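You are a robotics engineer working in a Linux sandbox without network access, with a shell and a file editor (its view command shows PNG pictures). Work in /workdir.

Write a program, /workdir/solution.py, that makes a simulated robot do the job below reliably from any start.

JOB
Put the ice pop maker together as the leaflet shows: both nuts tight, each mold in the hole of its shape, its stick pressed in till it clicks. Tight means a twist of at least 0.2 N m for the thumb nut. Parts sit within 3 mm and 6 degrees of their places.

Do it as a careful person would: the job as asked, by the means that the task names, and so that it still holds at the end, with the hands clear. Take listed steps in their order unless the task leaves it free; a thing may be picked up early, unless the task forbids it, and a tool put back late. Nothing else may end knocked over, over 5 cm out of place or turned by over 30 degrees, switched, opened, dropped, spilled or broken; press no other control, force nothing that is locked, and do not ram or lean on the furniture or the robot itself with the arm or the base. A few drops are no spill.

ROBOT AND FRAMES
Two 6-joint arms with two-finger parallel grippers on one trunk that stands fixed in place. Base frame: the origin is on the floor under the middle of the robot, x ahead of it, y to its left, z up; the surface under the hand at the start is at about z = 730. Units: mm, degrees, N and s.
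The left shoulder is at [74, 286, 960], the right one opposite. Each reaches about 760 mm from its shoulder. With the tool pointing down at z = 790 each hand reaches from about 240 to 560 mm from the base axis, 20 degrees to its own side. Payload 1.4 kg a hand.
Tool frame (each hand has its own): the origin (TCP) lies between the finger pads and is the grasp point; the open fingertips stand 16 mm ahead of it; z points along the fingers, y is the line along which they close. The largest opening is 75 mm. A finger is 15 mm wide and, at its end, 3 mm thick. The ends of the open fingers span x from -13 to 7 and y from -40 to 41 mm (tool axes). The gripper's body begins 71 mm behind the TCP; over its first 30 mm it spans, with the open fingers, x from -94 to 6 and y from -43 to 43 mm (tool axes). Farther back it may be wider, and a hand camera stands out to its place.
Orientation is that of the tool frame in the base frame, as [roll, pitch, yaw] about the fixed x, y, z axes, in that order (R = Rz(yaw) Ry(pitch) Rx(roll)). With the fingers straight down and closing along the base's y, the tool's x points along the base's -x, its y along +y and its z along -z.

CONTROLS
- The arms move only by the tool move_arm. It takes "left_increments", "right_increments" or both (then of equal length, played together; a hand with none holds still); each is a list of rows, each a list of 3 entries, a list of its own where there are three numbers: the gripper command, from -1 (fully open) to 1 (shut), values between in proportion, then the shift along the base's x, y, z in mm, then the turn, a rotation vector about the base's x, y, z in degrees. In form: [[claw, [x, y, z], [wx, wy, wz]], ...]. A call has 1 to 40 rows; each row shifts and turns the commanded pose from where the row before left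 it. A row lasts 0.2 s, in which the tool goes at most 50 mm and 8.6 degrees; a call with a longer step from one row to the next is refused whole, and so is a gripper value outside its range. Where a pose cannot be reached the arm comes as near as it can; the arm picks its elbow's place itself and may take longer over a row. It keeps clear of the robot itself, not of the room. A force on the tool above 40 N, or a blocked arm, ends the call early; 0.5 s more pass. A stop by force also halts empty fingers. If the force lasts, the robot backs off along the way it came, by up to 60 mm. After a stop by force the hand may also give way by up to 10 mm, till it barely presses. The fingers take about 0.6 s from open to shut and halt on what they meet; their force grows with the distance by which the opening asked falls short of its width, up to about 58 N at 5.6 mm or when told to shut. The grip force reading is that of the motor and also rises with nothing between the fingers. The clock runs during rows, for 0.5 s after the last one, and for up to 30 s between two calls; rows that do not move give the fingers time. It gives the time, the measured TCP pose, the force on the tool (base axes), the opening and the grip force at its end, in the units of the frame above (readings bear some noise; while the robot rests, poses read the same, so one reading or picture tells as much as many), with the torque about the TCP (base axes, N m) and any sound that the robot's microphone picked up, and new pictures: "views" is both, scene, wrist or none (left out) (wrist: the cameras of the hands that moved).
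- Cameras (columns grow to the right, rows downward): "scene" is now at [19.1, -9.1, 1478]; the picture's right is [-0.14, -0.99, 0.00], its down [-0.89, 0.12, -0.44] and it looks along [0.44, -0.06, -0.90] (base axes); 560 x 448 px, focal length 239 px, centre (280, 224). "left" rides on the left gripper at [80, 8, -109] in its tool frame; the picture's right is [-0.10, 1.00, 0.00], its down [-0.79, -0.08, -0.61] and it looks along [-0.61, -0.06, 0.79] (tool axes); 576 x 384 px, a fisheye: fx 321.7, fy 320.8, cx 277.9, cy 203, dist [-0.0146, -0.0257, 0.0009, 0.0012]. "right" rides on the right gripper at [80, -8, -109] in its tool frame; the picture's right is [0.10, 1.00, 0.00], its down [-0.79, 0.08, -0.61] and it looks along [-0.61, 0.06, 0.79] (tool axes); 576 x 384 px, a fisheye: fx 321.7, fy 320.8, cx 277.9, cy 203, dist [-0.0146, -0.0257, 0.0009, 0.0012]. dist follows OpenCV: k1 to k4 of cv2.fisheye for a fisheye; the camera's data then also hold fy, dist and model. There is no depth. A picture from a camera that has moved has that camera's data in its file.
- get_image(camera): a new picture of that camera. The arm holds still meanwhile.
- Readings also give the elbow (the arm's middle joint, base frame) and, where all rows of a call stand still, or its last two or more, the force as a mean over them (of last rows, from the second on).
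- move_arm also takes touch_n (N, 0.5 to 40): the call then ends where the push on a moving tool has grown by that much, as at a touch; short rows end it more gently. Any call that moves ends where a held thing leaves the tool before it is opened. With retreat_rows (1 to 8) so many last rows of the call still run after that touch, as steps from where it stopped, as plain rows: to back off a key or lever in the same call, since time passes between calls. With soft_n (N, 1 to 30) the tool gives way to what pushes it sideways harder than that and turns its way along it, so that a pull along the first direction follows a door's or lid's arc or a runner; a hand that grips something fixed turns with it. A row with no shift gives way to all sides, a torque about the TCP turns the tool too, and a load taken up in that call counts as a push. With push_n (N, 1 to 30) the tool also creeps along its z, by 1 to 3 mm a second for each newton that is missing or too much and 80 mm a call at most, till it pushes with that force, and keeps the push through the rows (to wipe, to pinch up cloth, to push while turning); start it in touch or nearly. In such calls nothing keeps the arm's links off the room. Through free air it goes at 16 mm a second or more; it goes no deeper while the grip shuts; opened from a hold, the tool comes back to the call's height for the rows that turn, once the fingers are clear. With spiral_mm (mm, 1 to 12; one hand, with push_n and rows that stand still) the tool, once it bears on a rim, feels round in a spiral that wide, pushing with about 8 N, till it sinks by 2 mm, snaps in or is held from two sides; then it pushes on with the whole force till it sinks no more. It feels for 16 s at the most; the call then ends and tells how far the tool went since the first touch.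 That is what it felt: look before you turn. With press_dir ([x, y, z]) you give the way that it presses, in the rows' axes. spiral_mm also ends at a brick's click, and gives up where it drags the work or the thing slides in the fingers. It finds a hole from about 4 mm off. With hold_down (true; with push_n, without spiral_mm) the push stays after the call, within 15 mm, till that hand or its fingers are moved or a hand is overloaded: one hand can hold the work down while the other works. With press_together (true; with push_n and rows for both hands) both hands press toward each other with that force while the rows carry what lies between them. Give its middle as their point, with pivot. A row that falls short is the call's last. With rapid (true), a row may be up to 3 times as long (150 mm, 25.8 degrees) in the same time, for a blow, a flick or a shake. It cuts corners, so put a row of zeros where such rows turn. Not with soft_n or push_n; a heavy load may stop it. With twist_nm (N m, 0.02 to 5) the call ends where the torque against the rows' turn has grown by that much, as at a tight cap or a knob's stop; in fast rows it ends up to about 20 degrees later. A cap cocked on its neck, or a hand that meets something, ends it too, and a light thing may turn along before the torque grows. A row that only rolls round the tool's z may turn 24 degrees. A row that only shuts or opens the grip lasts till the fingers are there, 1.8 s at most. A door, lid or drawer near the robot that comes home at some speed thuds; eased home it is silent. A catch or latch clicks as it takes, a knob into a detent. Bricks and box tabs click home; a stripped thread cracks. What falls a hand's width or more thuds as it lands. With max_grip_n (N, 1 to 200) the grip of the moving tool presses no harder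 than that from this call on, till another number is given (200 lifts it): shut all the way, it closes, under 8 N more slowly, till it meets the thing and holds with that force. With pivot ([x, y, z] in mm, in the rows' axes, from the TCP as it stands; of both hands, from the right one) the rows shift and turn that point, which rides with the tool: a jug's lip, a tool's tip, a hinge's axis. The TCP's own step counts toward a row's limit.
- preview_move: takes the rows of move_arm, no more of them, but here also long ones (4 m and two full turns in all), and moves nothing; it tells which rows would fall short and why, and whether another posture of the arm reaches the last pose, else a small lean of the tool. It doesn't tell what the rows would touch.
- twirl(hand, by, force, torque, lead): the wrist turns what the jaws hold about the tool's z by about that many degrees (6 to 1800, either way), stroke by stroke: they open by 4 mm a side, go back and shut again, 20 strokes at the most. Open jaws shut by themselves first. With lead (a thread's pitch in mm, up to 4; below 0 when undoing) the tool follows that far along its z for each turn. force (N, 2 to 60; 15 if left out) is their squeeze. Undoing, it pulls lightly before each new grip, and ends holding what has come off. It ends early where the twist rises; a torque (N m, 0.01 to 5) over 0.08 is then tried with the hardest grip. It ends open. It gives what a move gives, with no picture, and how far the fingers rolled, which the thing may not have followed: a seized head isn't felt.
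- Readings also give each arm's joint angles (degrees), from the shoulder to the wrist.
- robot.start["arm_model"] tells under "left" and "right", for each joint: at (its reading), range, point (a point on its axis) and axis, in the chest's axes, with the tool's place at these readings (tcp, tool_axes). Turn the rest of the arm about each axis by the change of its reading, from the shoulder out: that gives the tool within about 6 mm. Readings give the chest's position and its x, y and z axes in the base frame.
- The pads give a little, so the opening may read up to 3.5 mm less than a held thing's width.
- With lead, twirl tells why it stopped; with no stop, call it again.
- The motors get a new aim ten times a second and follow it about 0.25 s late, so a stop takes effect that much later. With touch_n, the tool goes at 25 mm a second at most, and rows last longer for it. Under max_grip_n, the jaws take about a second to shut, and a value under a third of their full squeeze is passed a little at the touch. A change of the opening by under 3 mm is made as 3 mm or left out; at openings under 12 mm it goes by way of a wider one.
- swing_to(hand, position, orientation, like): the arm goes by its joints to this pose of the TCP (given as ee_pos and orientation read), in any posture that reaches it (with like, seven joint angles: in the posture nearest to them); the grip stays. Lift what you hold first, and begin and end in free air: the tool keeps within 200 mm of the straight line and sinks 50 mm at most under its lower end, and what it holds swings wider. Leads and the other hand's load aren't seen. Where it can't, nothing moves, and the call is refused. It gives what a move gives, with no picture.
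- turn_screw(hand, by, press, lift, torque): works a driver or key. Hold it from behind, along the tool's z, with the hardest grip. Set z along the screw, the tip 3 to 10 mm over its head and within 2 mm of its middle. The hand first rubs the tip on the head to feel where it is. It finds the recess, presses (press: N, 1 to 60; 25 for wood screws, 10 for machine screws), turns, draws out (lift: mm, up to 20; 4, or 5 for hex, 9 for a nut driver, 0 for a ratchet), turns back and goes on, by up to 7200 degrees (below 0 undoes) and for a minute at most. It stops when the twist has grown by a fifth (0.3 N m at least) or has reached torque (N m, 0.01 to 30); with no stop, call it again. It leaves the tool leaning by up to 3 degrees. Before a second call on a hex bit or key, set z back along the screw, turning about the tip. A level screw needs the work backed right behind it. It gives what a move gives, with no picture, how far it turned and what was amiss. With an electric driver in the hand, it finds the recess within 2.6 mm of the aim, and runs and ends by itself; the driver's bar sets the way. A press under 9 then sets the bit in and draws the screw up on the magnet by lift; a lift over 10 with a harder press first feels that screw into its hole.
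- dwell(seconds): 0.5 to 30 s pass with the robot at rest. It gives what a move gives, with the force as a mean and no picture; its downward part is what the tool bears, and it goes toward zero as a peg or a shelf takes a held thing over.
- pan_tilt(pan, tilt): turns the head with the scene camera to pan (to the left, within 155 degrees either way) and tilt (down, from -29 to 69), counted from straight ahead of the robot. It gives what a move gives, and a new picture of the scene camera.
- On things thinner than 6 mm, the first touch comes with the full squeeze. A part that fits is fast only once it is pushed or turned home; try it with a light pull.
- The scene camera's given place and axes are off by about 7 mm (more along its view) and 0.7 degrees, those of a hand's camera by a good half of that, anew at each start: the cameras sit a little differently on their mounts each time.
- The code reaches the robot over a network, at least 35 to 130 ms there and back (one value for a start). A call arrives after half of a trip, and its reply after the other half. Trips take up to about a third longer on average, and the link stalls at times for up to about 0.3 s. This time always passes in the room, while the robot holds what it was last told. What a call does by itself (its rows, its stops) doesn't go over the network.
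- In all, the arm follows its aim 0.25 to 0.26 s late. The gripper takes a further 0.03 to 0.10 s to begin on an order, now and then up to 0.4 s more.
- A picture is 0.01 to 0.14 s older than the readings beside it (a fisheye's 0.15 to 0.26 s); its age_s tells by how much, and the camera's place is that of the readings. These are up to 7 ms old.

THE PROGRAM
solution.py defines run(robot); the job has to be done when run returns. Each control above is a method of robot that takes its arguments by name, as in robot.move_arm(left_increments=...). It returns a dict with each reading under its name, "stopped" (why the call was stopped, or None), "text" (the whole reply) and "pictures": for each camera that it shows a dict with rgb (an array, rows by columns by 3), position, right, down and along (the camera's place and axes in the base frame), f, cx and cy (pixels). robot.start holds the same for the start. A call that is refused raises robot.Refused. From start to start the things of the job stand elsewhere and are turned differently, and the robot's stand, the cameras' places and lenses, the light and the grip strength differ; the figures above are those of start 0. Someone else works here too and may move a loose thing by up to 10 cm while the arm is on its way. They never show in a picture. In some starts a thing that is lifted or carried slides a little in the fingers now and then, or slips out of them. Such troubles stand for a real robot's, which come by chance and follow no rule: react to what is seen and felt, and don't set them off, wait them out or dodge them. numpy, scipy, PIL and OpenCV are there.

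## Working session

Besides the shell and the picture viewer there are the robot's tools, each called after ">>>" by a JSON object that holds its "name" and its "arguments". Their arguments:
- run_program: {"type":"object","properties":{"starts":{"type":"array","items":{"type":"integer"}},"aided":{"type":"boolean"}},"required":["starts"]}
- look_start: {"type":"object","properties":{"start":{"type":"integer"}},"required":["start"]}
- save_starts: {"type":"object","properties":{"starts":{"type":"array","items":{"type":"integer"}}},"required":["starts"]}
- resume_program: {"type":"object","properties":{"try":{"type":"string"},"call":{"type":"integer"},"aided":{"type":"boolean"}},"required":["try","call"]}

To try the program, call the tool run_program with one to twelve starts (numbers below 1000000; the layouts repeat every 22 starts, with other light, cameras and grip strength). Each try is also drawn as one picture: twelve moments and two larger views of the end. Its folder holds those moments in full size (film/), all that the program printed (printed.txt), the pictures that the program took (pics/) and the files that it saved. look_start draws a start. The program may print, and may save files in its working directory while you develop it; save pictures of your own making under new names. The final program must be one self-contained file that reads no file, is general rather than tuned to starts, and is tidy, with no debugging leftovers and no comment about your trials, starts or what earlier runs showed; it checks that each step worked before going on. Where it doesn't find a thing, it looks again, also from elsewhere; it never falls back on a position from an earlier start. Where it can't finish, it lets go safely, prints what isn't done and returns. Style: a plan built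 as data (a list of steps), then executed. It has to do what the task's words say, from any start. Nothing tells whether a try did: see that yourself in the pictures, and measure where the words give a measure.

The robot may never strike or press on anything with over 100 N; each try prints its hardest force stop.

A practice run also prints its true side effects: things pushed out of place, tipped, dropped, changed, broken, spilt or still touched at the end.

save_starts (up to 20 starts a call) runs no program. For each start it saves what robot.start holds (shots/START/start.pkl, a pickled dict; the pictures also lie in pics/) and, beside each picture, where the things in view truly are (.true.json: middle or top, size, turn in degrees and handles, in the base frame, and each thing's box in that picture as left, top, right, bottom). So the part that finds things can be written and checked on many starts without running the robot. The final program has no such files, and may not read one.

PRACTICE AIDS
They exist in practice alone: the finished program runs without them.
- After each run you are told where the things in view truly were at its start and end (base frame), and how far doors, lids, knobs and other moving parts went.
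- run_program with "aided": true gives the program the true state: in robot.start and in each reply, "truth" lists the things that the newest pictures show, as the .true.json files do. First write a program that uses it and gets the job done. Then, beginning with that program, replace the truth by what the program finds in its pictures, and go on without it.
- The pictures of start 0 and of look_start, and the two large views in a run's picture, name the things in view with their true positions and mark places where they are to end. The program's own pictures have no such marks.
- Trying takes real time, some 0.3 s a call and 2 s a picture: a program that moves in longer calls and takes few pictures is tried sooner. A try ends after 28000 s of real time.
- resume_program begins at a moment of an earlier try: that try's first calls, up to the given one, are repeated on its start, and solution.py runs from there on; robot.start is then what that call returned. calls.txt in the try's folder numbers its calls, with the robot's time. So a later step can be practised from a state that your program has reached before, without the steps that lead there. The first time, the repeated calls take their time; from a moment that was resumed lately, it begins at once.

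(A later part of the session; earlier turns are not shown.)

```bash
cd /workdir; cat src/f_space.py src/g_rig.py
```

```text
# ------------------------------------------------------------------ room to move

ROOMY = 30.0


def distances(shape, points, within):
    """The least distance from a shape for each row of points."""
    return shape.distance(points.reshape(-1, 3), within).reshape(len(points), -1).min(1)


def separation(a, b, relative):
    """The distance of shape a, at each of its poses in b's frame, from shape b; ROOMY at most."""
    return np.minimum(distances(b, apply(relative, a.probes), ROOMY),
                      distances(a, apply(invert(relative), b.probes), ROOMY))


def hand_pieces(opening):
    """The pieces of a hand: shape, pose in the tool's frame, and the extra room that each is given."""
    fingers = [(FINGERS[side], pose(at=np.multiply.outer(opening, Y) * side / 2), 0) for side in (1, -1)]
    return fingers + [(PALM, np.eye(4), 3), (CAMERA, np.eye(4), 3)]


def hand_room(poses, openings, things):
    """The room between a hand at each of some poses and some shapes, each with its pose."""
    return np.min([separation(piece, shape, invert(T) @ poses @ local) - extra
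                   for piece, local, extra in hand_pieces(openings) for shape, T in things], 0)


class Space:
    """What stands in the way of one arm. The other arm counts unless it is to make way."""

    def __init__(self, world, hand, without=(), alone=False):
        self.arm, self.balls, self.floor = world.arms[hand], np.zeros((0, 3)), world.floor
        self.things = [(MAST, np.eye(4))] + [
            (body.shape, body.T) for body in world.bodies
            if body not in without and body.arm is not self.arm and not (alone and body.arm)]
        if not alone:
            other = world.arms[OTHER[hand]]
            self.add_arm(other, other.T, other.opening)

    def add_arm(self, arm, T, opening):
        self.things += [(shape, T @ local) for shape, local, _ in hand_pieces(opening)]
        self.balls = arm.balls(arm.solve(T)[0])
        return self

    def near(self, centres, radius):
        """The things that balls of that radius may come near, each with the indices of those balls."""
        for shape, T in self.things:
            local = (centres - T[:3, 3]) @ T[:3, :3]
            which = np.flatnonzero(norm(local - local.clip(shape.low, shape.high)) < radius + ROOMY)
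            if len(which):
                yield shape, T, which, local[which]

    def piece_room(self, piece, poses):
        """The room that a shape has at each of some poses."""
        room = np.minimum((poses[:, 2, :3] @ piece.probes.T).min(1) + poses[:, 2, 3] - self.floor, ROOMY)
        for shape, T, which, _ in self.near(apply(poses, piece.centre), piece.radius):
            room[which] = np.minimum(room[which], separation(piece, shape, invert(T) @ poses[which]))
        return room

    def room(self, poses, opening=None, load=None):
        """The room that the arm has with its tool at each of some poses. load is a shape and its grip."""
        arm, poses = self.arm, np.asarray(poses)
        pieces = hand_pieces(arm.opening if opening is None else opening) + ([(*load, 0)] if load else [])
        balls = arm.balls(arm.solve(poses)[0])
        others = np.concatenate([balls[:, :UPPER_BALLS], np.tile(self.balls, (len(poses), 1, 1))], 1)
        room = np.full(len(poses), ROOMY)
        for piece, local, extra in pieces:
            own = poses @ local
            to_arms = distances(piece, apply(invert(own), others), ARM_BALL + ROOMY) - ARM_BALL
            room = np.minimum(room, np.minimum(self.piece_room(piece, own) - extra, to_arms))
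        moving = balls[:, 4:]
        centres, ball_room = moving.reshape(-1, 3), moving[..., 2].ravel() - self.floor
        for shape, _, which, local in self.near(centres, ARM_BALL):
            ball_room[which] = np.minimum(ball_room[which], shape.distance(local, ARM_BALL + ROOMY))
        if len(self.balls):
            ball_room = np.minimum(ball_room, cdist(centres, self.balls).min(1) - ARM_BALL)
        return np.minimum(room, ball_room.reshape(len(poses), -1).min(1) - ARM_BALL)

    def way(self, corners, load, wanted):
        """Whether the arm is free on straight lines between joint angles; near the ends it needs less room."""
        q = np.vstack([corners[:1]] + [np.linspace(a, b, 2 + int(strides(self.arm.hand, a, b) * 2.5))[1:]
                                       for a, b in zip(corners, corners[1:])])
        poses = self.arm.nearly(q)
        room = self.room(poses, load=load)
        gone = np.r_[0, np.cumsum(norm(np.diff(poses[:, :3, 3], axis=0)))]
        needed = np.minimum(np.minimum(room[0] - 1.5 + 0.1 * gone, room[-1] - 1.5 + 0.1 * (gone[-1] - gone)), wanted)
        return (room >= needed).all()

    def route(self, T, wanted=20):
        """Joint angles through which the tool gets to T without touching anything, or None."""
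        arm = self.arm
        load = arm.load and (arm.load.shape, arm.load.grip)
        goal = arm.solve(T)[0]
        if self.way(np.array([arm.q, goal]), load, wanted):
            return [arm.q, goal]
        count, routes = 150, []
        ends = np.array([arm.T, T])
        rise = CHANCE.uniform(0, 1, (count, 1)) * np.maximum(1030 - ends[:, 2, 3], 90)
        back = CHANCE.uniform(0, 1, (count, 2, 1)) ** 2 * 120 * ends[:, :3, 2]
        vias, slack = arm.solve(pose(ends[:, :3, :3], ends[:, :3, 3] + rise[..., None] * Z - back))
        for k, (first, second) in enumerate(vias):
            if slack[k].min() > 0:
                routes.append([arm.q, first, second, goal])
            middle = (arm.q + goal) / 2 + CHANCE.normal(size=6) * (25, 25, 25, 30, 25, 15) * CHANCE.uniform(0.2, 1.2)
            if arm.solve(arm.nearly(middle))[1] > 3 and (abs(arm.solve(arm.nearly(middle))[0] - middle) < 1).all():
                routes += [[arm.q, middle, goal]] + [[arm.q, first, middle, second, goal]] * int(slack[k].min() > 0)
        routes.sort(key=lambda route: sum(strides(arm.hand, a, b) for a, b in zip(route, route[1:])))
        inner = np.vstack([route[1:-1] for route in routes])
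        rooms = np.split(self.room(arm.nearly(inner), load=load), np.cumsum([len(route) - 2 for route in routes]))
        for route, room in zip(routes, rooms):
            if room.min() >= wanted and self.way(np.array(route), load, wanted):
                return route
        return self.route(T, wanted / 2) if wanted > 6 else None


def strides(hand, a, b):
    """How many rows of a call the way between two sets of joint angles takes at an easy pace."""
    poses = links(hand, np.linspace(a, b, 5))[0]
    cosines = ((poses[1:, :3, :3] * poses[:-1, :3, :3]).sum((1, 2)) - 1) / 2
    return max(norm(np.diff(poses[:, :3, 3], axis=0)).max() / 9, np.arccos(cosines.clip(-1, 1)).max() / RAD / 1.8)
# ------------------------------------------------------------------ moving and looking

LENS = np.array([80.0, 0, -109])
SIGHT = rot(Y, -20) @ Z
PARKED = np.array([-58.0, -8, 92, 82, 90, 0])
SLIP = np.array([1.2, 0.2, 1.2, 0.6, 2.5, 0.6])
# By so many degrees a joint comes to rest short of its aim, while so much of its former lag is lost.
FRICTION, FADING = np.array([0.17, 0.35, 0.27, 0.24, 0.2, 0.16]), np.array([0.4, 0.5, 0.55, 0.2, 0.1, 0.1])
PAD, FINGERTIP = np.array([-1.0, 0, 9]), np.array([0.6, 0, 15.5])


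class Failure(Exception):
    """Something did not work out; the step that it belongs to is begun again."""


def in_sight(world, T, points, without=()):
    """Which points the camera of a hand at pose T would show."""
    x, y, z = (apply(invert(T), points) - LENS).T
    seen = (z > 0) & (-x > 0.1 * z) & (-x < 0.62 * z) & (abs(y) < 0.8 * z)
    eye = apply(T, LENS)
    for body in world.bodies:
        i = np.flatnonzero(seen & (body not in without))
        seen[i] = depth_of(body.shape, body.T, eye, unit(points[i] - eye)) > norm(points[i] - eye) - 3
    return seen


class Rig:
    """The robot, with the estimate that its readings and pictures feed."""

    def __init__(self, robot):
        self.robot, self.reply = robot, robot.start
        self.world = World(robot.start)
        self.arms = self.world.arms
        self.aims = {hand: arm.reading for hand, arm in self.arms.items()}
        self.openings = {hand: FULL_OPEN for hand in HANDS}
        self.looks, self.snaps = {hand: 0 for hand in HANDS}, 0

    def call(self, name, **options):
        try:
            self.reply = getattr(self.robot, name)(**options)
        except self.robot.Refused as refusal:
            raise Failure(f"a call was refused: {refusal}") from None
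        self.world.read(self.reply)
        self.snaps += any(sound in str(self.reply.get("heard")) for sound in ("snap", "click"))
        return self.reply

    def check_loads(self):
        """Fails if the fingers that held a thing have shut on nothing."""
        for arm in self.arms.values():
            body = arm.load
            if body and arm.opening < min(arm.span / 2, 4):
                self.world.put(body, shifted(body.T, (TABLE + 20 - body.centre[2]) * Z), np.ones(6))
                body.doubted = True
                raise Failure(f"the {body.kind} has slipped out of the {arm.hand} hand")

    def row(self, hand, A, B):
        shift, rotation = gap(A, B)
        return [float(np.clip(1 - 2 * self.openings[hand] / FULL_OPEN, -1, 1)), shift.tolist(), rotation.tolist()]

    def play(self, hand, aims, **options):
        """Aims a hand's motors at some poses in turn; tells whether they went through all of them."""
        for first in range(0, len(aims), 40):
            part = aims[first:first + 40]
            rows = [self.row(hand, A, B) for A, B in zip([self.aims[hand]] + part, part)]
            reply = self.call("move_arm", **{hand + "_increments": rows}, **options)
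            through = not reply["stopped"] and not any("out of reach" in key for key in reply)
            self.aims[hand] = part[-1] if through else self.arms[hand].reading
            self.check_loads()
            if not through:
                return False
        return True

    def aim_for(self, hand, T):
        """Where to aim the motors for the tool to go from where it is to the true pose T."""
        arm = self.arms[hand]
        goal, lag = joints(hand, arm.reading_for(T))[0], joints(hand, self.aims[hand])[0] - arm.q
        moving = 1 - np.exp(-abs(goal - arm.q) / 0.3)
        return links(hand, goal + lag + moving * (FRICTION * np.sign(goal - arm.q) - FADING * lag))[0]

    def strain(self, hand):
        """How far below the tool its motors are aimed."""
        return self.arms[hand].reading[2, 3] - self.aims[hand][2, 3]

    def steer(self, hand, corners, mm, degrees, rest=1, **options):
        """Aims the motors along straight lines through some poses, by so much a row at most."""
        corners = [self.aims[hand], *corners]
        aims = [T for A, B in zip(corners, corners[1:]) for T in between(A, B, mm, degrees)]
        return self.play(hand, aims + aims[-1:] * rest, **options)

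    def follow(self, hand, poses, degrees, **options):
        """Moves the tool through true poses that lie close together."""
        return self.steer(hand, [self.aim_for(hand, T) for T in poses], 20, degrees, **options)

    def slide(self, hand, T, pace=12, rest=1):
        """Moves the tool straight to T, by at most pace mm a row."""
        return self.steer(hand, [self.aim_for(hand, T)], pace, min(pace / 2, 6), rest)

    def settle(self, hand, T, mm=0.5, degrees=0.4, tries=4):
        """Takes out what the soft joints have left of the way to T."""
        for _ in range(tries):
            shift, rotation = gap(self.arms[hand].T, T)
            if norm(shift) < mm and norm(rotation) < degrees:
                break
            self.slide(hand, T)

    def relax(self, hand):
        """Aims the motors at where the tool is, so that it presses on nothing."""
        self.steer(hand, [self.arms[hand].reading], 12, 6, 0)

    def travel(self, hand, T, alone=True):
        """Takes the tool to T by a free way, as a rule after the other arm has made room."""
        arm = self.arms[hand]
        if alone:
            self.park(OTHER[hand])
        route = Space(self.world, hand).route(T) if arm.solve(T)[1] > 0 else None
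        if route is None:
            raise Failure(f"the {hand} hand finds no free way")
        route[0], route[-1] = (joints(hand, each)[0] for each in (self.aims[hand], arm.reading_for(T)))
        aims = []
        for a, b in zip(route, route[1:]):
            count = strides(hand, a, b) + 2
            times = np.linspace(0, 1, 200)
            speeds = np.cumsum(np.minimum(np.minimum(times, 1 - times) * count / 2, 1) + 0.01)
            shares = np.interp(np.linspace(0, 1, math.ceil(count) + 1), times, speeds - speeds[0])[1:]
            aims += list(links(hand, a + (b - a) * (shares / shares[-1])[:, None])[0])
        if not self.steer(hand, aims, 49, 8.5, 0):
            raise Failure(f"the {hand} arm was stopped on its way: {self.reply['stopped']}")

    def park(self, hand):
        arm = self.arms[hand]
        if abs(arm.q - PARKED).max() > 5:
            self.travel(hand, arm.nearly(PARKED), alone=False)

    def open_to(self, hand, opening, **options):
        self.openings[hand] = min(opening, FULL_OPEN)
        self.play(hand, [self.aims[hand]] * 2, **options)

    def snap(self, hand):
        """A picture of a hand's camera, once the arm is at rest."""
        self.play(hand, [self.aims[hand]], views="wrist")
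        return self.world.picture(hand, self.reply["pictures"][hand])

    def look(self, hand):
        """Takes a picture and refines the estimate by it."""
        world, arm, pictures = self.world, self.arms[hand], [self.snap(hand)]
        self.looks[hand] += 1
        if arm.load:
            world.loosen([arm.load], SLIP, arm.T[:3, :3], apply(arm.T, PAD))
        world.fit(pictures, with_fingers=self.looks[hand] < 5)
        if arm.load and arm.load.support < 0.5:
            world.loosen([arm.load], 4 * SLIP, arm.T[:3, :3], apply(arm.T, PAD))
            world.fit(pictures, [arm.load])
        world.watch(pictures)
        return pictures

    def overview(self):
        """A picture of the head camera with both arms out of its way."""
        for hand in HANDS:
            self.park(hand)
        return self.world.picture("scene", self.call("pan_tilt", pan=0, tilt=60)["pictures"]["scene"])

    def viewpoints(self, hand, targets, near, flattest, count=140):
        """Free poses, at random, from which a hand's camera looks at one of the targets."""
        arm, tries = self.arms[hand], 40 * count
        R = rot(Z, CHANCE.uniform(0, 360, tries)) @ rot(Y, CHANCE.uniform(0, 90, tries))
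        R = R @ rot(Z, CHANCE.uniform(0, 360, tries)) @ DOWN
        sight, targets = R @ SIGHT, targets[CHANCE.integers(len(targets), size=tries)]
        poses = pose(R, targets - sight * CHANCE.uniform(near, 380, (tries, 1)) - R @ LENS)
        slope = np.arccos(-sight[:, 2]) / RAD
        poses = poses[(arm.solve(poses)[1] > 6) & (slope < flattest)][:3 * count]
        if len(poses):
            load = arm.load and (arm.load.shape, arm.load.grip)
            poses = poses[Space(self.world, hand).room(poses, load=load) > 24]
        return poses[:count]

    def scan(self, hand, points, most, earlier=(), near=220, flattest=60):
        """Takes pictures until each of the points was seen from several sides, or so many are taken."""
        arm, pictures = self.arms[hand], []
        self.park(OTHER[hand])
        poses = self.viewpoints(hand, points, near, flattest)
        if not len(poses):
            return pictures
        to_eyes = apply(poses, LENS)[:, None] - points
        worth = np.array([in_sight(self.world, T, points) for T in poses]) * np.minimum(290 / norm(to_eyes), 1) ** 2

        def discount(T):
            to_eye = apply(T, LENS) - points
            apart = np.arccos((unit(to_eyes) * unit(to_eye)).sum(-1).clip(-1, 1)) / RAD
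            worth[:] *= 1 - in_sight(self.world, T, points) * (norm(to_eye) < 420) * (1 - 0.5 * ramp(apart, 10, 45))

        for picture in earlier:
            if picture.name in HANDS:
                discount(picture.tool)
        while len(pictures) < most and worth.sum(1).max() > 0.02 * len(points):
            best = (worth.sum(1) / (1 + 0.002 * abs(arm.solve(poses)[0] - arm.q).max(1))).argmax()
            self.travel(hand, poses[best])
            pictures += self.look(hand)
            discount(poses[best])
        return pictures
```

```bash
cd /workdir; cat src/i_grasps.py src/j_planner.py src/k_seats.py
```

```text
# ------------------------------------------------------------------ grasps, and the choice among them

AJAR, STAND_OFF = 9.0, 55.0


def grasp_sites(kind):
    """Where a thing can be pinched: the point, the line of closing, the width there, and a cost."""
    form = kind.split()[0]
    around = [rot(Z, a) @ X for a in range(0, 180, 30)]
    if form in FORMS:
        length, width = FORMS[form][1:3]
        sides = [(axis, length) for axis in around] if form == "round" else [(X, length), (Y, width)]
    if kind == "base":
        return [((end * STUD_X, y, 32), X, 21, abs(y) / 40) for end in (1, -1) for y in (-20, 0, 20)]
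    if kind == "stand":
        return [((0, y, z), X, 12.2, abs(y) / 30 + (56 - z) / 60) for y in (-17, 0, 17) for z in (56, 36, 12)] + [
            ((0, 0, z), Y, 56, 0.8 + (58 - z) / 60) for z in (58, 35, 12)]
    if kind == "plate":
        return [((0, 0, z), axis, width, cost + (z - 14) / 4) for z in (14, 16)
                for axis, width, cost in ((Y, 10, 0), (X, 46, 1))]
    if kind == "nut":
        return [((0, 0, z), axis, 25, cost) for z, cost in ((11, 0), (14, 0.6), (7, 1.2)) for axis in around]
    if family(kind) == "mold":
        return [((0, 0, z), axis, size - 9.2 * max(1 - z / COLLAR, 0), cost) for axis, size in sides
                for z, cost in ((87, 0), (89.5, 0.25), (55, 0.6), (25, 0.8))]
    return ([((0, 0, z), Y, 11, cost) for z, cost in ((82, 0), (91, 0.2), (100, 0.6))] + [((0, 0, 98), X, 21, 1.2)]
            + [((0, 0, z), axis, width, cost + (40 - z) / 40) for z in (8, 24, 40)
               for axis, width, cost in ((Y, 3, 0.4), (X, 10, 0.6))]
            + [((0, 0, CAP + 2), axis, size + 4, 1.0) for axis, size in sides[::3 if form == "round" else 1]])


def backed(poses, distance):
    """Tool poses drawn back along the fingers."""
    return poses @ pose(at=-distance * Z)


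class Grasps:
    """Poses of the tool in a thing's frame, with the width between the fingers and a cost for each."""

    def __init__(self, poses, widths, costs):
        self.poses, self.widths, self.costs = poses, np.asarray(widths, float), np.asarray(costs, float)

    def __getitem__(self, which):
        return Grasps(self.poses[which], self.widths[which], self.costs[which])


@functools.lru_cache(maxsize=None)
def grasps_of(kind):
    poses, widths, costs = [], [], []
    for point, axis, width, cost in grasp_sites(kind):
        for side, lean in itertools.product((1, -1), range(0, 360, 15)):
            along = rot(axis, lean) @ -Z
            R = np.c_[np.cross(side * axis, along), side * axis, along]
            poses.append(pose(R, point - R @ PAD))
            widths.append(width)
            costs.append(cost)
    every, thing = Grasps(np.array(poses), widths, costs), [(SHAPES[kind], np.eye(4))]
    every = every[hand_room(every.poses, every.widths + 4, thing) > 0.9]
    for distance in (8, 18, 30, 45):
        every = every[hand_room(backed(every.poses, distance), every.widths + AJAR + 5, thing) > 1.5]
    for astray in (2.5, 4.5):
        rooms = [hand_room(every.poses @ pose(at=astray * way), every.widths + 4, thing)
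                 for way in rot(Y, (-90, -45, 0, 45, 90)) @ Z]
        every.costs += 0.6 * (np.min(rooms, 0) < 0.5)
    return every


def sharing(kind, T, width):
    """The room that each grasp of a thing has beside a hand that holds it with its tool at T."""
    every = grasps_of(kind)
    holder = [(shape, T @ local) for shape, local, _ in hand_pieces(width + AJAR)]
    room = hand_room(every.poses, every.widths + AJAR, holder)
    for distance in (20, STAND_OFF):
        i = np.flatnonzero(room > 2)
        if len(i):
            leaving = [(shape, backed(T, distance) @ local) for shape, local, _ in hand_pieces(width + AJAR)]
            room[i] = np.min([room[i], hand_room(backed(every.poses[i], distance), every.widths[i] + AJAR, holder),
                              hand_room(every.poses[i], every.widths[i], leaving)], 0)
    return room


def hardship(space, stages, openings):
    """The cost of each of some ways of the tool, given as its poses at each stage; infinite if it is barred."""
    slack = np.min([space.arm.solve(poses)[1] for poses in stages], 0)
    room = np.where(slack > 4, ROOMY, 0)
    for poses in stages:
        i = np.flatnonzero(room > 1)
        if len(i):
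            room[i] = np.minimum(room[i], space.room(poses[i], openings[i]))
    return np.where(room > 1, 2 * ramp(slack, 18, 4) ** 2 + 0.3 * ramp(slack, 45, 10) + 4 * ramp(room, 6, 1) ** 2, np.inf)


def best_of(costs, poses, count):
    """The cheapest few of some grasps that are not much alike."""
    costs, chosen = costs.copy(), []
    while len(chosen) < count and np.isfinite(costs.min()):
        chosen.append(costs.argmin())
        costs[norm((poses - poses[chosen[-1]])[:, :3].reshape(-1, 12) / np.tile((1, 1, 1, 50), 3)) < 0.6] += 0.7
        costs[chosen[-1]] = np.inf
    return chosen
# ------------------------------------------------------------------ planning a part's way

# A hand's hold on a part: the tool's pose in the part's frame, the width between the fingers, its cost, the
# shifts by which the part leaves its place, and the tool's pose and opening before the fingers shut, if askew.
Hold = collections.namedtuple("Hold", "hand T width cost exit askew", defaults=[None, None])
# Where a part goes with a hold: to its "seat", onto a "shelf" to be taken anew, or "over" to the other hand.
Leg = collections.namedtuple("Leg", "cost hold to T next", defaults=[None])
# A part's seat: the thing that has it, the part's poses there, the heights over them at which the part has to
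# get past a rim (each with its play), the tool's greatest angle from the upright, and the hands that may do it.
Seat = collections.namedtuple("Seat", "parent poses gates lean hands", defaults=[HANDS])
REGRASP = 3.0
ASKEW = np.array([2, 4, 2, 22, 8, 22, 8.0])
RESTS = {"stick": (104, 116), "mold": (0, 83, 180), "stand": (0, 90), "nut": (0, 90, 180), "plate": (0,)}


def along(shifts, step):
    """Shifts at most a step apart along a way from zero through the given shifts."""
    corners = np.vstack([np.zeros(3), shifts])
    return np.vstack([np.linspace(a, b, 1 + max(1, math.ceil(norm(b - a) / step)))[1:]
                      for a, b in zip(corners, corners[1:])])


class Planner:
    """Finds the holds by which a part gets from where it is to a seat; whim varies the choice."""

    def __init__(self, world, body, whim=0.0, without=()):
        every = grasps_of(body.kind)
        self.every = Grasps(every.poses, every.widths, every.costs + whim * CHANCE.random(len(every.costs)))
        self.world, self.body, self.sharing = world, body, {}
        self.spaces = {hand: Space(world, hand, [body, *without], alone=True) for hand in HANDS}

    def free(self, poses):
        return self.spaces["left"].piece_room(self.body.shape, poses)

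    def exits(self):
        """Ways by which the part gets clear of what is around it: straight up, or else sideways first."""
        T = self.body.T
        heights = np.arange(5, 125, 5.0)
        room = self.free(shifted(T, heights[:, None] * Z))
        stuck = T[2, 2] > 0.97
        if stuck or room.min() > -1.2:
            clear = np.flatnonzero((np.minimum.accumulate(room[::-1])[::-1] >= min(room.max(), 12) - 2) & (heights > 20))
            yield 0.0, [heights[clear[0] if len(clear) else -1] * Z]
            if stuck:
                return
        ways = [[lift * Z, lift * Z + length * way, (lift + 50) * Z + length * way]
                for lift in (3, 9, 17) for length in (15, 30, 50, 75, 105, 135) for way in rot(Z, range(0, 360, 15)) @ X]
        steps = [along(way, 7) for way in ways]
        rooms = np.split(self.free(shifted(T, np.vstack(steps))), np.cumsum([len(each) for each in steps]))
        costs = np.array([0.5 + norm(way[1]) / 80 + 0.15 * ramp(room, 5, -1).sum() + 9 * ramp(room[-1], 6, 0)
                          if room.min() > -1.2 else np.inf for way, room in zip(ways, rooms)])
        for _ in range(4):
            best = costs.argmin()
            if costs[best] < 8:
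                yield costs[best], ways[best]
            costs[[angle(way[1] * (1, 1, 0), ways[best][1] * (1, 1, 0)) < 35 for way in ways]] = np.inf

    def takings(self, hand, grasps, openings, exits):
        """The cost of taking the part with each of some grasps, and the way out that goes with it."""
        space, poses = self.spaces[hand], self.body.T @ grasps.poses
        reaching = hardship(space, [backed(poses, distance) for distance in (0, 15, 32, STAND_OFF)], openings)
        i, costs = np.flatnonzero(np.isfinite(reaching)), np.full((len(exits), len(poses)), np.inf)
        for k, (cost, way) in enumerate(exits if len(i) else ()):
            leaving = hardship(space, [shifted(poses[i], by) for by in along(way, 22)], grasps.widths[i])
            costs[k, i] = cost + np.maximum(reaching[i], leaving) + grasps.costs[i] + 0.4 * (1 + poses[i, 2, 2])
        return costs.min(0), [exits[k][1] for k in costs.argmin(0)]

    def askew(self, index, changes):
        """Grasps that are shifted and turned about the pads, and opened wider, by shares of ASKEW."""
        every, changes = self.every[index], changes * ASKEW
        R = Rotation.from_rotvec(changes[:, 3:6], degrees=True).as_matrix()
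        poses = every.poses @ pose(R, PAD + changes[:, :3] - R @ PAD)
        openings = np.minimum(every.widths + 13 + changes[:, 6], FULL_OPEN)
        return Grasps(poses, every.widths, every.costs + 1 + norm(changes[:, 3:6:2]) / 15), openings

    def squeezes(self, hand, exits):
        """Holds for a cramped place: the fingers come in askew, and turn the part as they shut."""
        space, body = self.spaces[hand], self.body
        itself = [(body.shape, np.eye(4))]
        index = np.repeat(np.flatnonzero(space.arm.solve(body.T @ self.every.poses)[1] > -12), 12)
        changes = CHANCE.uniform(-1, 1, (len(index), 7))
        for kept, scale in ((120, 0.5), (60, 0.4), (40, 0.3), (30, 0.25), (20, 0.2), (20, 0.12), (12, 0.08), (12, 0)):
            if not len(index):
                return []
            grasps, openings = self.askew(index, changes)
            room = np.minimum(space.arm.solve(body.T @ grasps.poses)[1] - 3, 5)
            for distance in (0, 18, STAND_OFF):
                i = np.flatnonzero(room > -12)
                if len(i):
                    poses = backed(grasps.poses[i], distance)
                    room[i] = np.min([room[i], hand_room(poses, openings[i], itself) - 0.5,
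                                      space.room(body.T @ poses, openings[i])], 0)
            best = np.argsort(grasps.costs / 2 - room)
            best = best[np.sort(np.unique(index[best], return_index=True)[1])][:kept]
            best = np.repeat(best[room[best] > (-12 if scale else 1)], 16 if scale else 1)
            steps = CHANCE.normal(size=(len(best), 7)) * scale * (np.arange(len(best)) % 16 > 0)[:, None]
            index, changes = index[best], np.clip(changes[best] + steps, -1, 1)
        if not len(index):
            return []
        grasps, openings = self.askew(index, changes)
        costs, ways = self.takings(hand, grasps, openings, exits)
        square = self.every[index]
        return [Hold(hand, square.poses[i], square.widths[i], costs[i], ways[i], (grasps.poses[i], openings[i]))
                for i in best_of(costs, grasps.poses, 6)]

    def seatings(self, hand, grasps, seat):
        """The cost of seating the part with each of some grasps, and the best of the seat's poses for each."""
        poses = (seat.parent.T @ seat.poses)[:, None] @ grasps.poses
        lean = np.arccos((-poses[..., 2, 2]).clip(-1, 1)) / RAD
        costs, which = np.full(lean.shape, np.inf), np.nonzero((lean < seat.lean) & (hand in seat.hands))
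        if len(which[0]):
            poses = poses[which]
            stages = [poses, backed(poses, 20), backed(poses, 45)]
            stages += [shifted(poses, by) for by in along([(seat.gates[0][0] + 15) * Z], 30)]
            openings = grasps.widths[which[1]] + AJAR
            costs[which] = hardship(self.spaces[hand], stages, openings) + (lean[which] / 45) ** 2
        return costs.min(0) + grasps.costs, seat.poses[costs.argmin(0)]

    def holds(self, hand, costs, count, exits=None):
        every = self.every
        return [Hold(hand, every.poses[i], every.widths[i], costs[i], exits and exits[i])
                for i in best_of(costs, every.poses, count)]

    def first_holds(self, exits):
        holds = []
        for hand in HANDS:
            costs, ways = self.takings(hand, self.every, self.every.widths + AJAR, exits)
            holds += self.holds(hand, costs, 10, ways)
        if min([hold.cost for hold in holds] + [9]) > exits[0][0] + 2.5:
            holds += [hold for hand in HANDS for hold in self.squeezes(hand, exits)]
        return holds

    def crowding(self, hold):
        """The cost of each grasp while another hand has this hold."""
        key = hold.T.tobytes()
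        if key not in self.sharing:
            room = sharing(self.body.kind, hold.T, hold.width)
            self.sharing[key] = np.where(room > 3, 3 * ramp(room, 16, 3) ** 2, np.inf)
        return self.sharing[key]

    def meeting(self, giver, taker):
        """A pose of the part in the air at which two hands can both hold it."""
        R = Rotation.random(5000, CHANCE).as_matrix()
        poses = pose(R, CHANCE.uniform((310, -130, 880), (470, 130, 1060), (len(R), 3)) - R @ self.body.shape.centre)
        slack = np.min([self.world.arms[hold.hand].solve(backed(poses @ hold.T, distance))[1]
                        for hold in (giver, taker) for distance in (0, STAND_OFF)], 0)
        order = np.argsort(poses[:, 2, 3] / 100 + 3 * ramp(slack, 30, 8) + 99 * (slack < 8))[:60]
        poses = poses[order[slack[order] > 8]]
        for hold, distance in itertools.product((giver, taker), (0, STAND_OFF)):
            if len(poses):
                load = (self.body.shape, invert(hold.T)) if distance == 0 else None
                poses = poses[self.spaces[hold.hand].room(backed(poses @ hold.T, distance), hold.width + 20, load) > 20]
        for T in poses[:12]:
            arms = [self.world.arms[hold.hand] for hold in (giver, taker)]
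            space = Space(self.world, taker.hand, self.world.bodies, alone=True)
            space.add_arm(arms[0], T @ giver.T, giver.width + AJAR)
            ends = np.array([backed(T @ taker.T, distance) for distance in (0, STAND_OFF)])
            balls = [arm.balls(arm.solve(T @ hold.T)[0]) for arm, hold in zip(arms, (giver, taker))]
            if space.room(ends, taker.width + AJAR).min() > 2 and cdist(*balls).min() > 2 * ARM_BALL + 25:
                return T
        return None

    @functools.lru_cache(maxsize=4)
    def shelves(self, leans):
        """Poses at which the part can rest free on the table, a board or the rack."""
        world, shape = self.world, self.body.shape
        rack, board, plate = (world.one(kind) for kind in ("rack", "board", "plate"))
        areas = [(rack.T, (-150, 150), (200, 500), 0), (board.T, (-120, -115), (120, 115), BOARD_TOP),
                 (rack.T, (-120, -110), (120, 110), BOARD_TOP)]
        if shape.radius < 20:
            areas += [(rack.T, (-95, -5), (95, 110), RACK_TOP)]
            areas += [(plate.T, (x - 15, -4), (x + 15, 4), PLATE_TOP) for x in (-70, 70) if plate]
        spots = np.vstack([apply(T, CHANCE.uniform((*low, z), (*high, z), (300, 3))) for T, low, high, z in areas])
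        spots = spots[cdist(spots, apply(rack.T, RACK_HOLES)).min(1) > 16]
        R = rot(Z, CHANCE.uniform(0, 360, len(spots))) @ rot(Y, CHANCE.choice(leans, len(spots)))
        poses = pose(R, spots - (R @ shape.centre) * (1, 1, 0) - (R[:, 2] @ shape.corners.T).min(1)[:, None] * Z)
        poses = poses[self.free(shifted(poses, 15 * Z)) > 13.5]
        return poses[(self.free(shifted(poses, 30 * Z)) > 25) & (self.free(shifted(poses, 90 * Z)) > 25)]

    def shelf(self, *holds, leans=(0,)):
        """A pose at which the part can be put down with one hold and taken up with the next."""
        poses, costs = self.shelves(leans), 0
        for hold in holds:
            if len(poses):
                tools = poses @ hold.T
                stages = [tools, backed(tools, 25), backed(tools, STAND_OFF), shifted(tools, 40 * Z)]
                own = hardship(self.spaces[hold.hand], stages, np.full(len(poses), hold.width + 20))
                poses, costs = poses[np.isfinite(own)], (costs + own)[np.isfinite(own)]
        return poses[costs.argmin()] if len(poses) else None

    def chains(self, firsts, seat):
        """Orders of holds that may lead to the seat: cost, holds, and how each passes to the next."""
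        every, stands = self.every, family(self.body.kind) in ("mold", "nut")
        floor = Shape("wood", [slab(900, 900, -50, 0)], step=900)
        seating = {hand: self.seatings(hand, every, seat)[0] for hand in HANDS}
        lasts = [hold for hand in HANDS for hold in self.holds(hand, seating[hand], 8)]
        for first in firsts:
            taker = OTHER[first.hand]
            for last in self.holds(taker, seating[taker] + self.crowding(first), 4):
                yield first.cost + REGRASP + last.cost, (first, last), "over"
            upright = stands and hand_room(first.T[None], first.width + AJAR, [(floor, np.eye(4))])[0] > 1.5
            for last in lasts:
                if upright:
                    yield first.cost + REGRASP - 0.5 + last.cost, (first, last), "shelf"
                if last.hand == first.hand:
                    for middle in self.holds(taker, every.costs + self.crowding(first) + self.crowding(last), 2):
                        yield first.cost + 2 * REGRASP + middle.cost + last.cost, (first, middle, last), "over"

    def held(self):
        arm = self.body.arm
        return Hold(arm.hand, invert(self.body.grip), arm.opening, 0.0, None)

    def leg(self, seat):
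        """The next leg of the part's way to the seat, from where it lies or with the hold that it is in."""
        if self.body.arm:
            return self.best_leg([self.held()], seat)
        exits = self.exits()
        tried = list(itertools.islice(exits, 1))
        leg = tried and self.best_leg(self.first_holds(tried), seat)
        if not leg:
            tried += list(exits)
            leg = tried and self.best_leg(self.first_holds(tried), seat)
        return leg or None

    def best_leg(self, firsts, seat):
        cost, leg = np.inf, None
        for hand in seat.hands:
            own = [hold for hold in firsts if hold.hand == hand]
            if own:
                grasps = Grasps(np.array([hold.T for hold in own]), *zip(*(hold[2:4] for hold in own)))
                costs, poses = self.seatings(hand, grasps, seat)
                if costs.min() < cost:
                    cost = costs.min()
                    leg = Leg(cost, own[costs.argmin()], "seat", poses[costs.argmin()])
        if not firsts or cost < min(hold.cost for hold in firsts) + REGRASP:
            return leg
        for total, holds, how in sorted(self.chains(firsts, seat), key=lambda chain: chain[0])[:40]:
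            if total > cost:
                break
            stations = [(self.meeting if how == "over" else self.shelf)(*pair) for pair in zip(holds, holds[1:])]
            if all(T is not None for T in stations):
                return Leg(total, holds[0], how, stations[0], holds[1])
        return leg
# ------------------------------------------------------------------ where the parts belong

NUT_STARTS, NUT_ENDS, NUT_PINCH = STUD_TOP - 6.5, STAND_TOP + PLATE_TOP, 90.0
WAIST = 27.0  # A flat mold narrows inside where a stick has so far still to go.
TOWARD = {"left": Y, "right": -Y, "far": X, "near": -X}
STIFFNESS = np.array([1.4, 1.4, 1.4, 0.175, 0.175, 0.175])


def turned(at, turns):
    return pose(rot(Z, turns), at)


def farthest(body, points, where):
    """Of some points in a thing's frame, the one that lies most to a side of the table."""
    return max(points, key=lambda point: apply(body.T, point) @ TOWARD[where])


def built_in(world, kind, where):
    for body in world.all(kind):
        if body.home == where:
            return body
    raise Failure(f"the {where} {kind} is not in its place")


def sweep(world, hand, stand):
    """The tool's poses, 4 degrees apart, through which a hand can turn a nut clockwise on a stand."""
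    poses = stand.T @ turned((0, 0, NUT_PINCH), -np.arange(0, 720, 4)) @ pose(DOWN, -DOWN @ PAD)
    space = Space(world, hand, alone=True)
    free = (space.arm.solve(poses)[1] > 6) & (space.arm.solve(shifted(poses, 30 * Z))[1] > 2)
    free &= space.room(poses, 40.0) > 3
    runs = [list(run) for is_free, run in itertools.groupby(range(len(poses)), free.__getitem__) if is_free]
    return poses[max(runs, key=len, default=[])]


def seat_of(world, kind, where):
    form, base = kind.split()[0], world.one("base")
    if kind == "stand":
        at = farthest(base, [(end * STUD_X, 0, SOCKET_FLOOR) for end in (1, -1)], where)
        return Seat(base, turned(at, (0, 180)), [(SOCKET_TOP - SOCKET_FLOOR, 0.7)], 50)
    if kind == "plate":
        return Seat(base, turned((0, 0, SOCKET_FLOOR + STAND_TOP), (0, 180)), [(STUD_TOP - STAND_TOP, 0.7)], 50)
    if kind == "nut":
        stand = built_in(world, "stand", where)
        spans = {hand: len(sweep(world, hand, stand)) for hand in HANDS}
        hands = [hand for hand in HANDS if spans[hand] >= np.clip(max(spans.values()), 15, 35)]
        return Seat(stand, turned(NUT_STARTS * Z, range(0, 360, 30)), [(STUD_TOP - NUT_STARTS, 0.7)], 6, hands)
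    plate = built_in(world, "plate", "top")
    if family(kind) == "mold":
        at = farthest(plate, [at for hole, at in HOLES if hole == form], where) + (PLATE_TOP - COLLAR) * Z
        turns = range(0, 360, {"round": 30, "square": 90, "flat": 180}[form])
        return Seat(plate, turned(at, turns), [(COLLAR, 1.5), (14, 1.0)], 62)
    mold = built_in(world, form + " mold", where)
    lengthwise = azimuth(mold.T[:3, :3].T @ plate.T[:3, 0])
    turn_by = lengthwise if form == "round" else 90 * round(lengthwise / 90)
    gates = [(CAP, 1.5)] + [(WAIST, 1.0)] * (form == "flat") + [(CAP - PLUG + 1, 0.9)]
    return Seat(mold, turned((MOLD_TOP - CAP) * Z, (turn_by, turn_by + 180)), gates, 80)


def rack_seats(world):
    """The holes of the rack in which no stick stands."""
    rack = world.one("rack")
    caps = np.array([apply(stick.T, PLUG * Z) for stick in world.all("stick")])
    return [Seat(rack, turned(at - PLUG * Z, range(0, 360, 30)), [(PLUG, 1.0)], 95)
            for at in RACK_HOLES if norm(caps - apply(rack.T, at)).min() > 25]


def misfit(body, seat):
    """How far a part's middle lies beside and over its place in a seat, and how much it leans there."""
    T = invert(seat.parent.T) @ body.T
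    off = apply(T, body.shape.centre) - apply(seat.poses[0], body.shape.centre)
    return norm(off[:2]), off[2], angle(T[:3, 2], Z)


def sits(body, seat, margin=1.0):
    beside, over, lean = misfit(body, seat)
    lowest = NUT_ENDS - NUT_STARTS if body.kind == "nut" else 0
    highest = 2 if family(body.kind) == "stick" else 0
    return beside < 6 * margin and lowest - 3 * margin < over < highest + 2.5 * margin and lean < 6 * margin


def straining(hand, aims, force):
    """The joint angles to aim at for the fingertips, blocked at some poses, to push with a force."""
    q = joints(hand, aims)[0]
    T, points, axes = links(hand, q)
    return q + np.cross(axes, apply(T, FINGERTIP)[..., None, :] - points) @ force / 1000 / STIFFNESS
```

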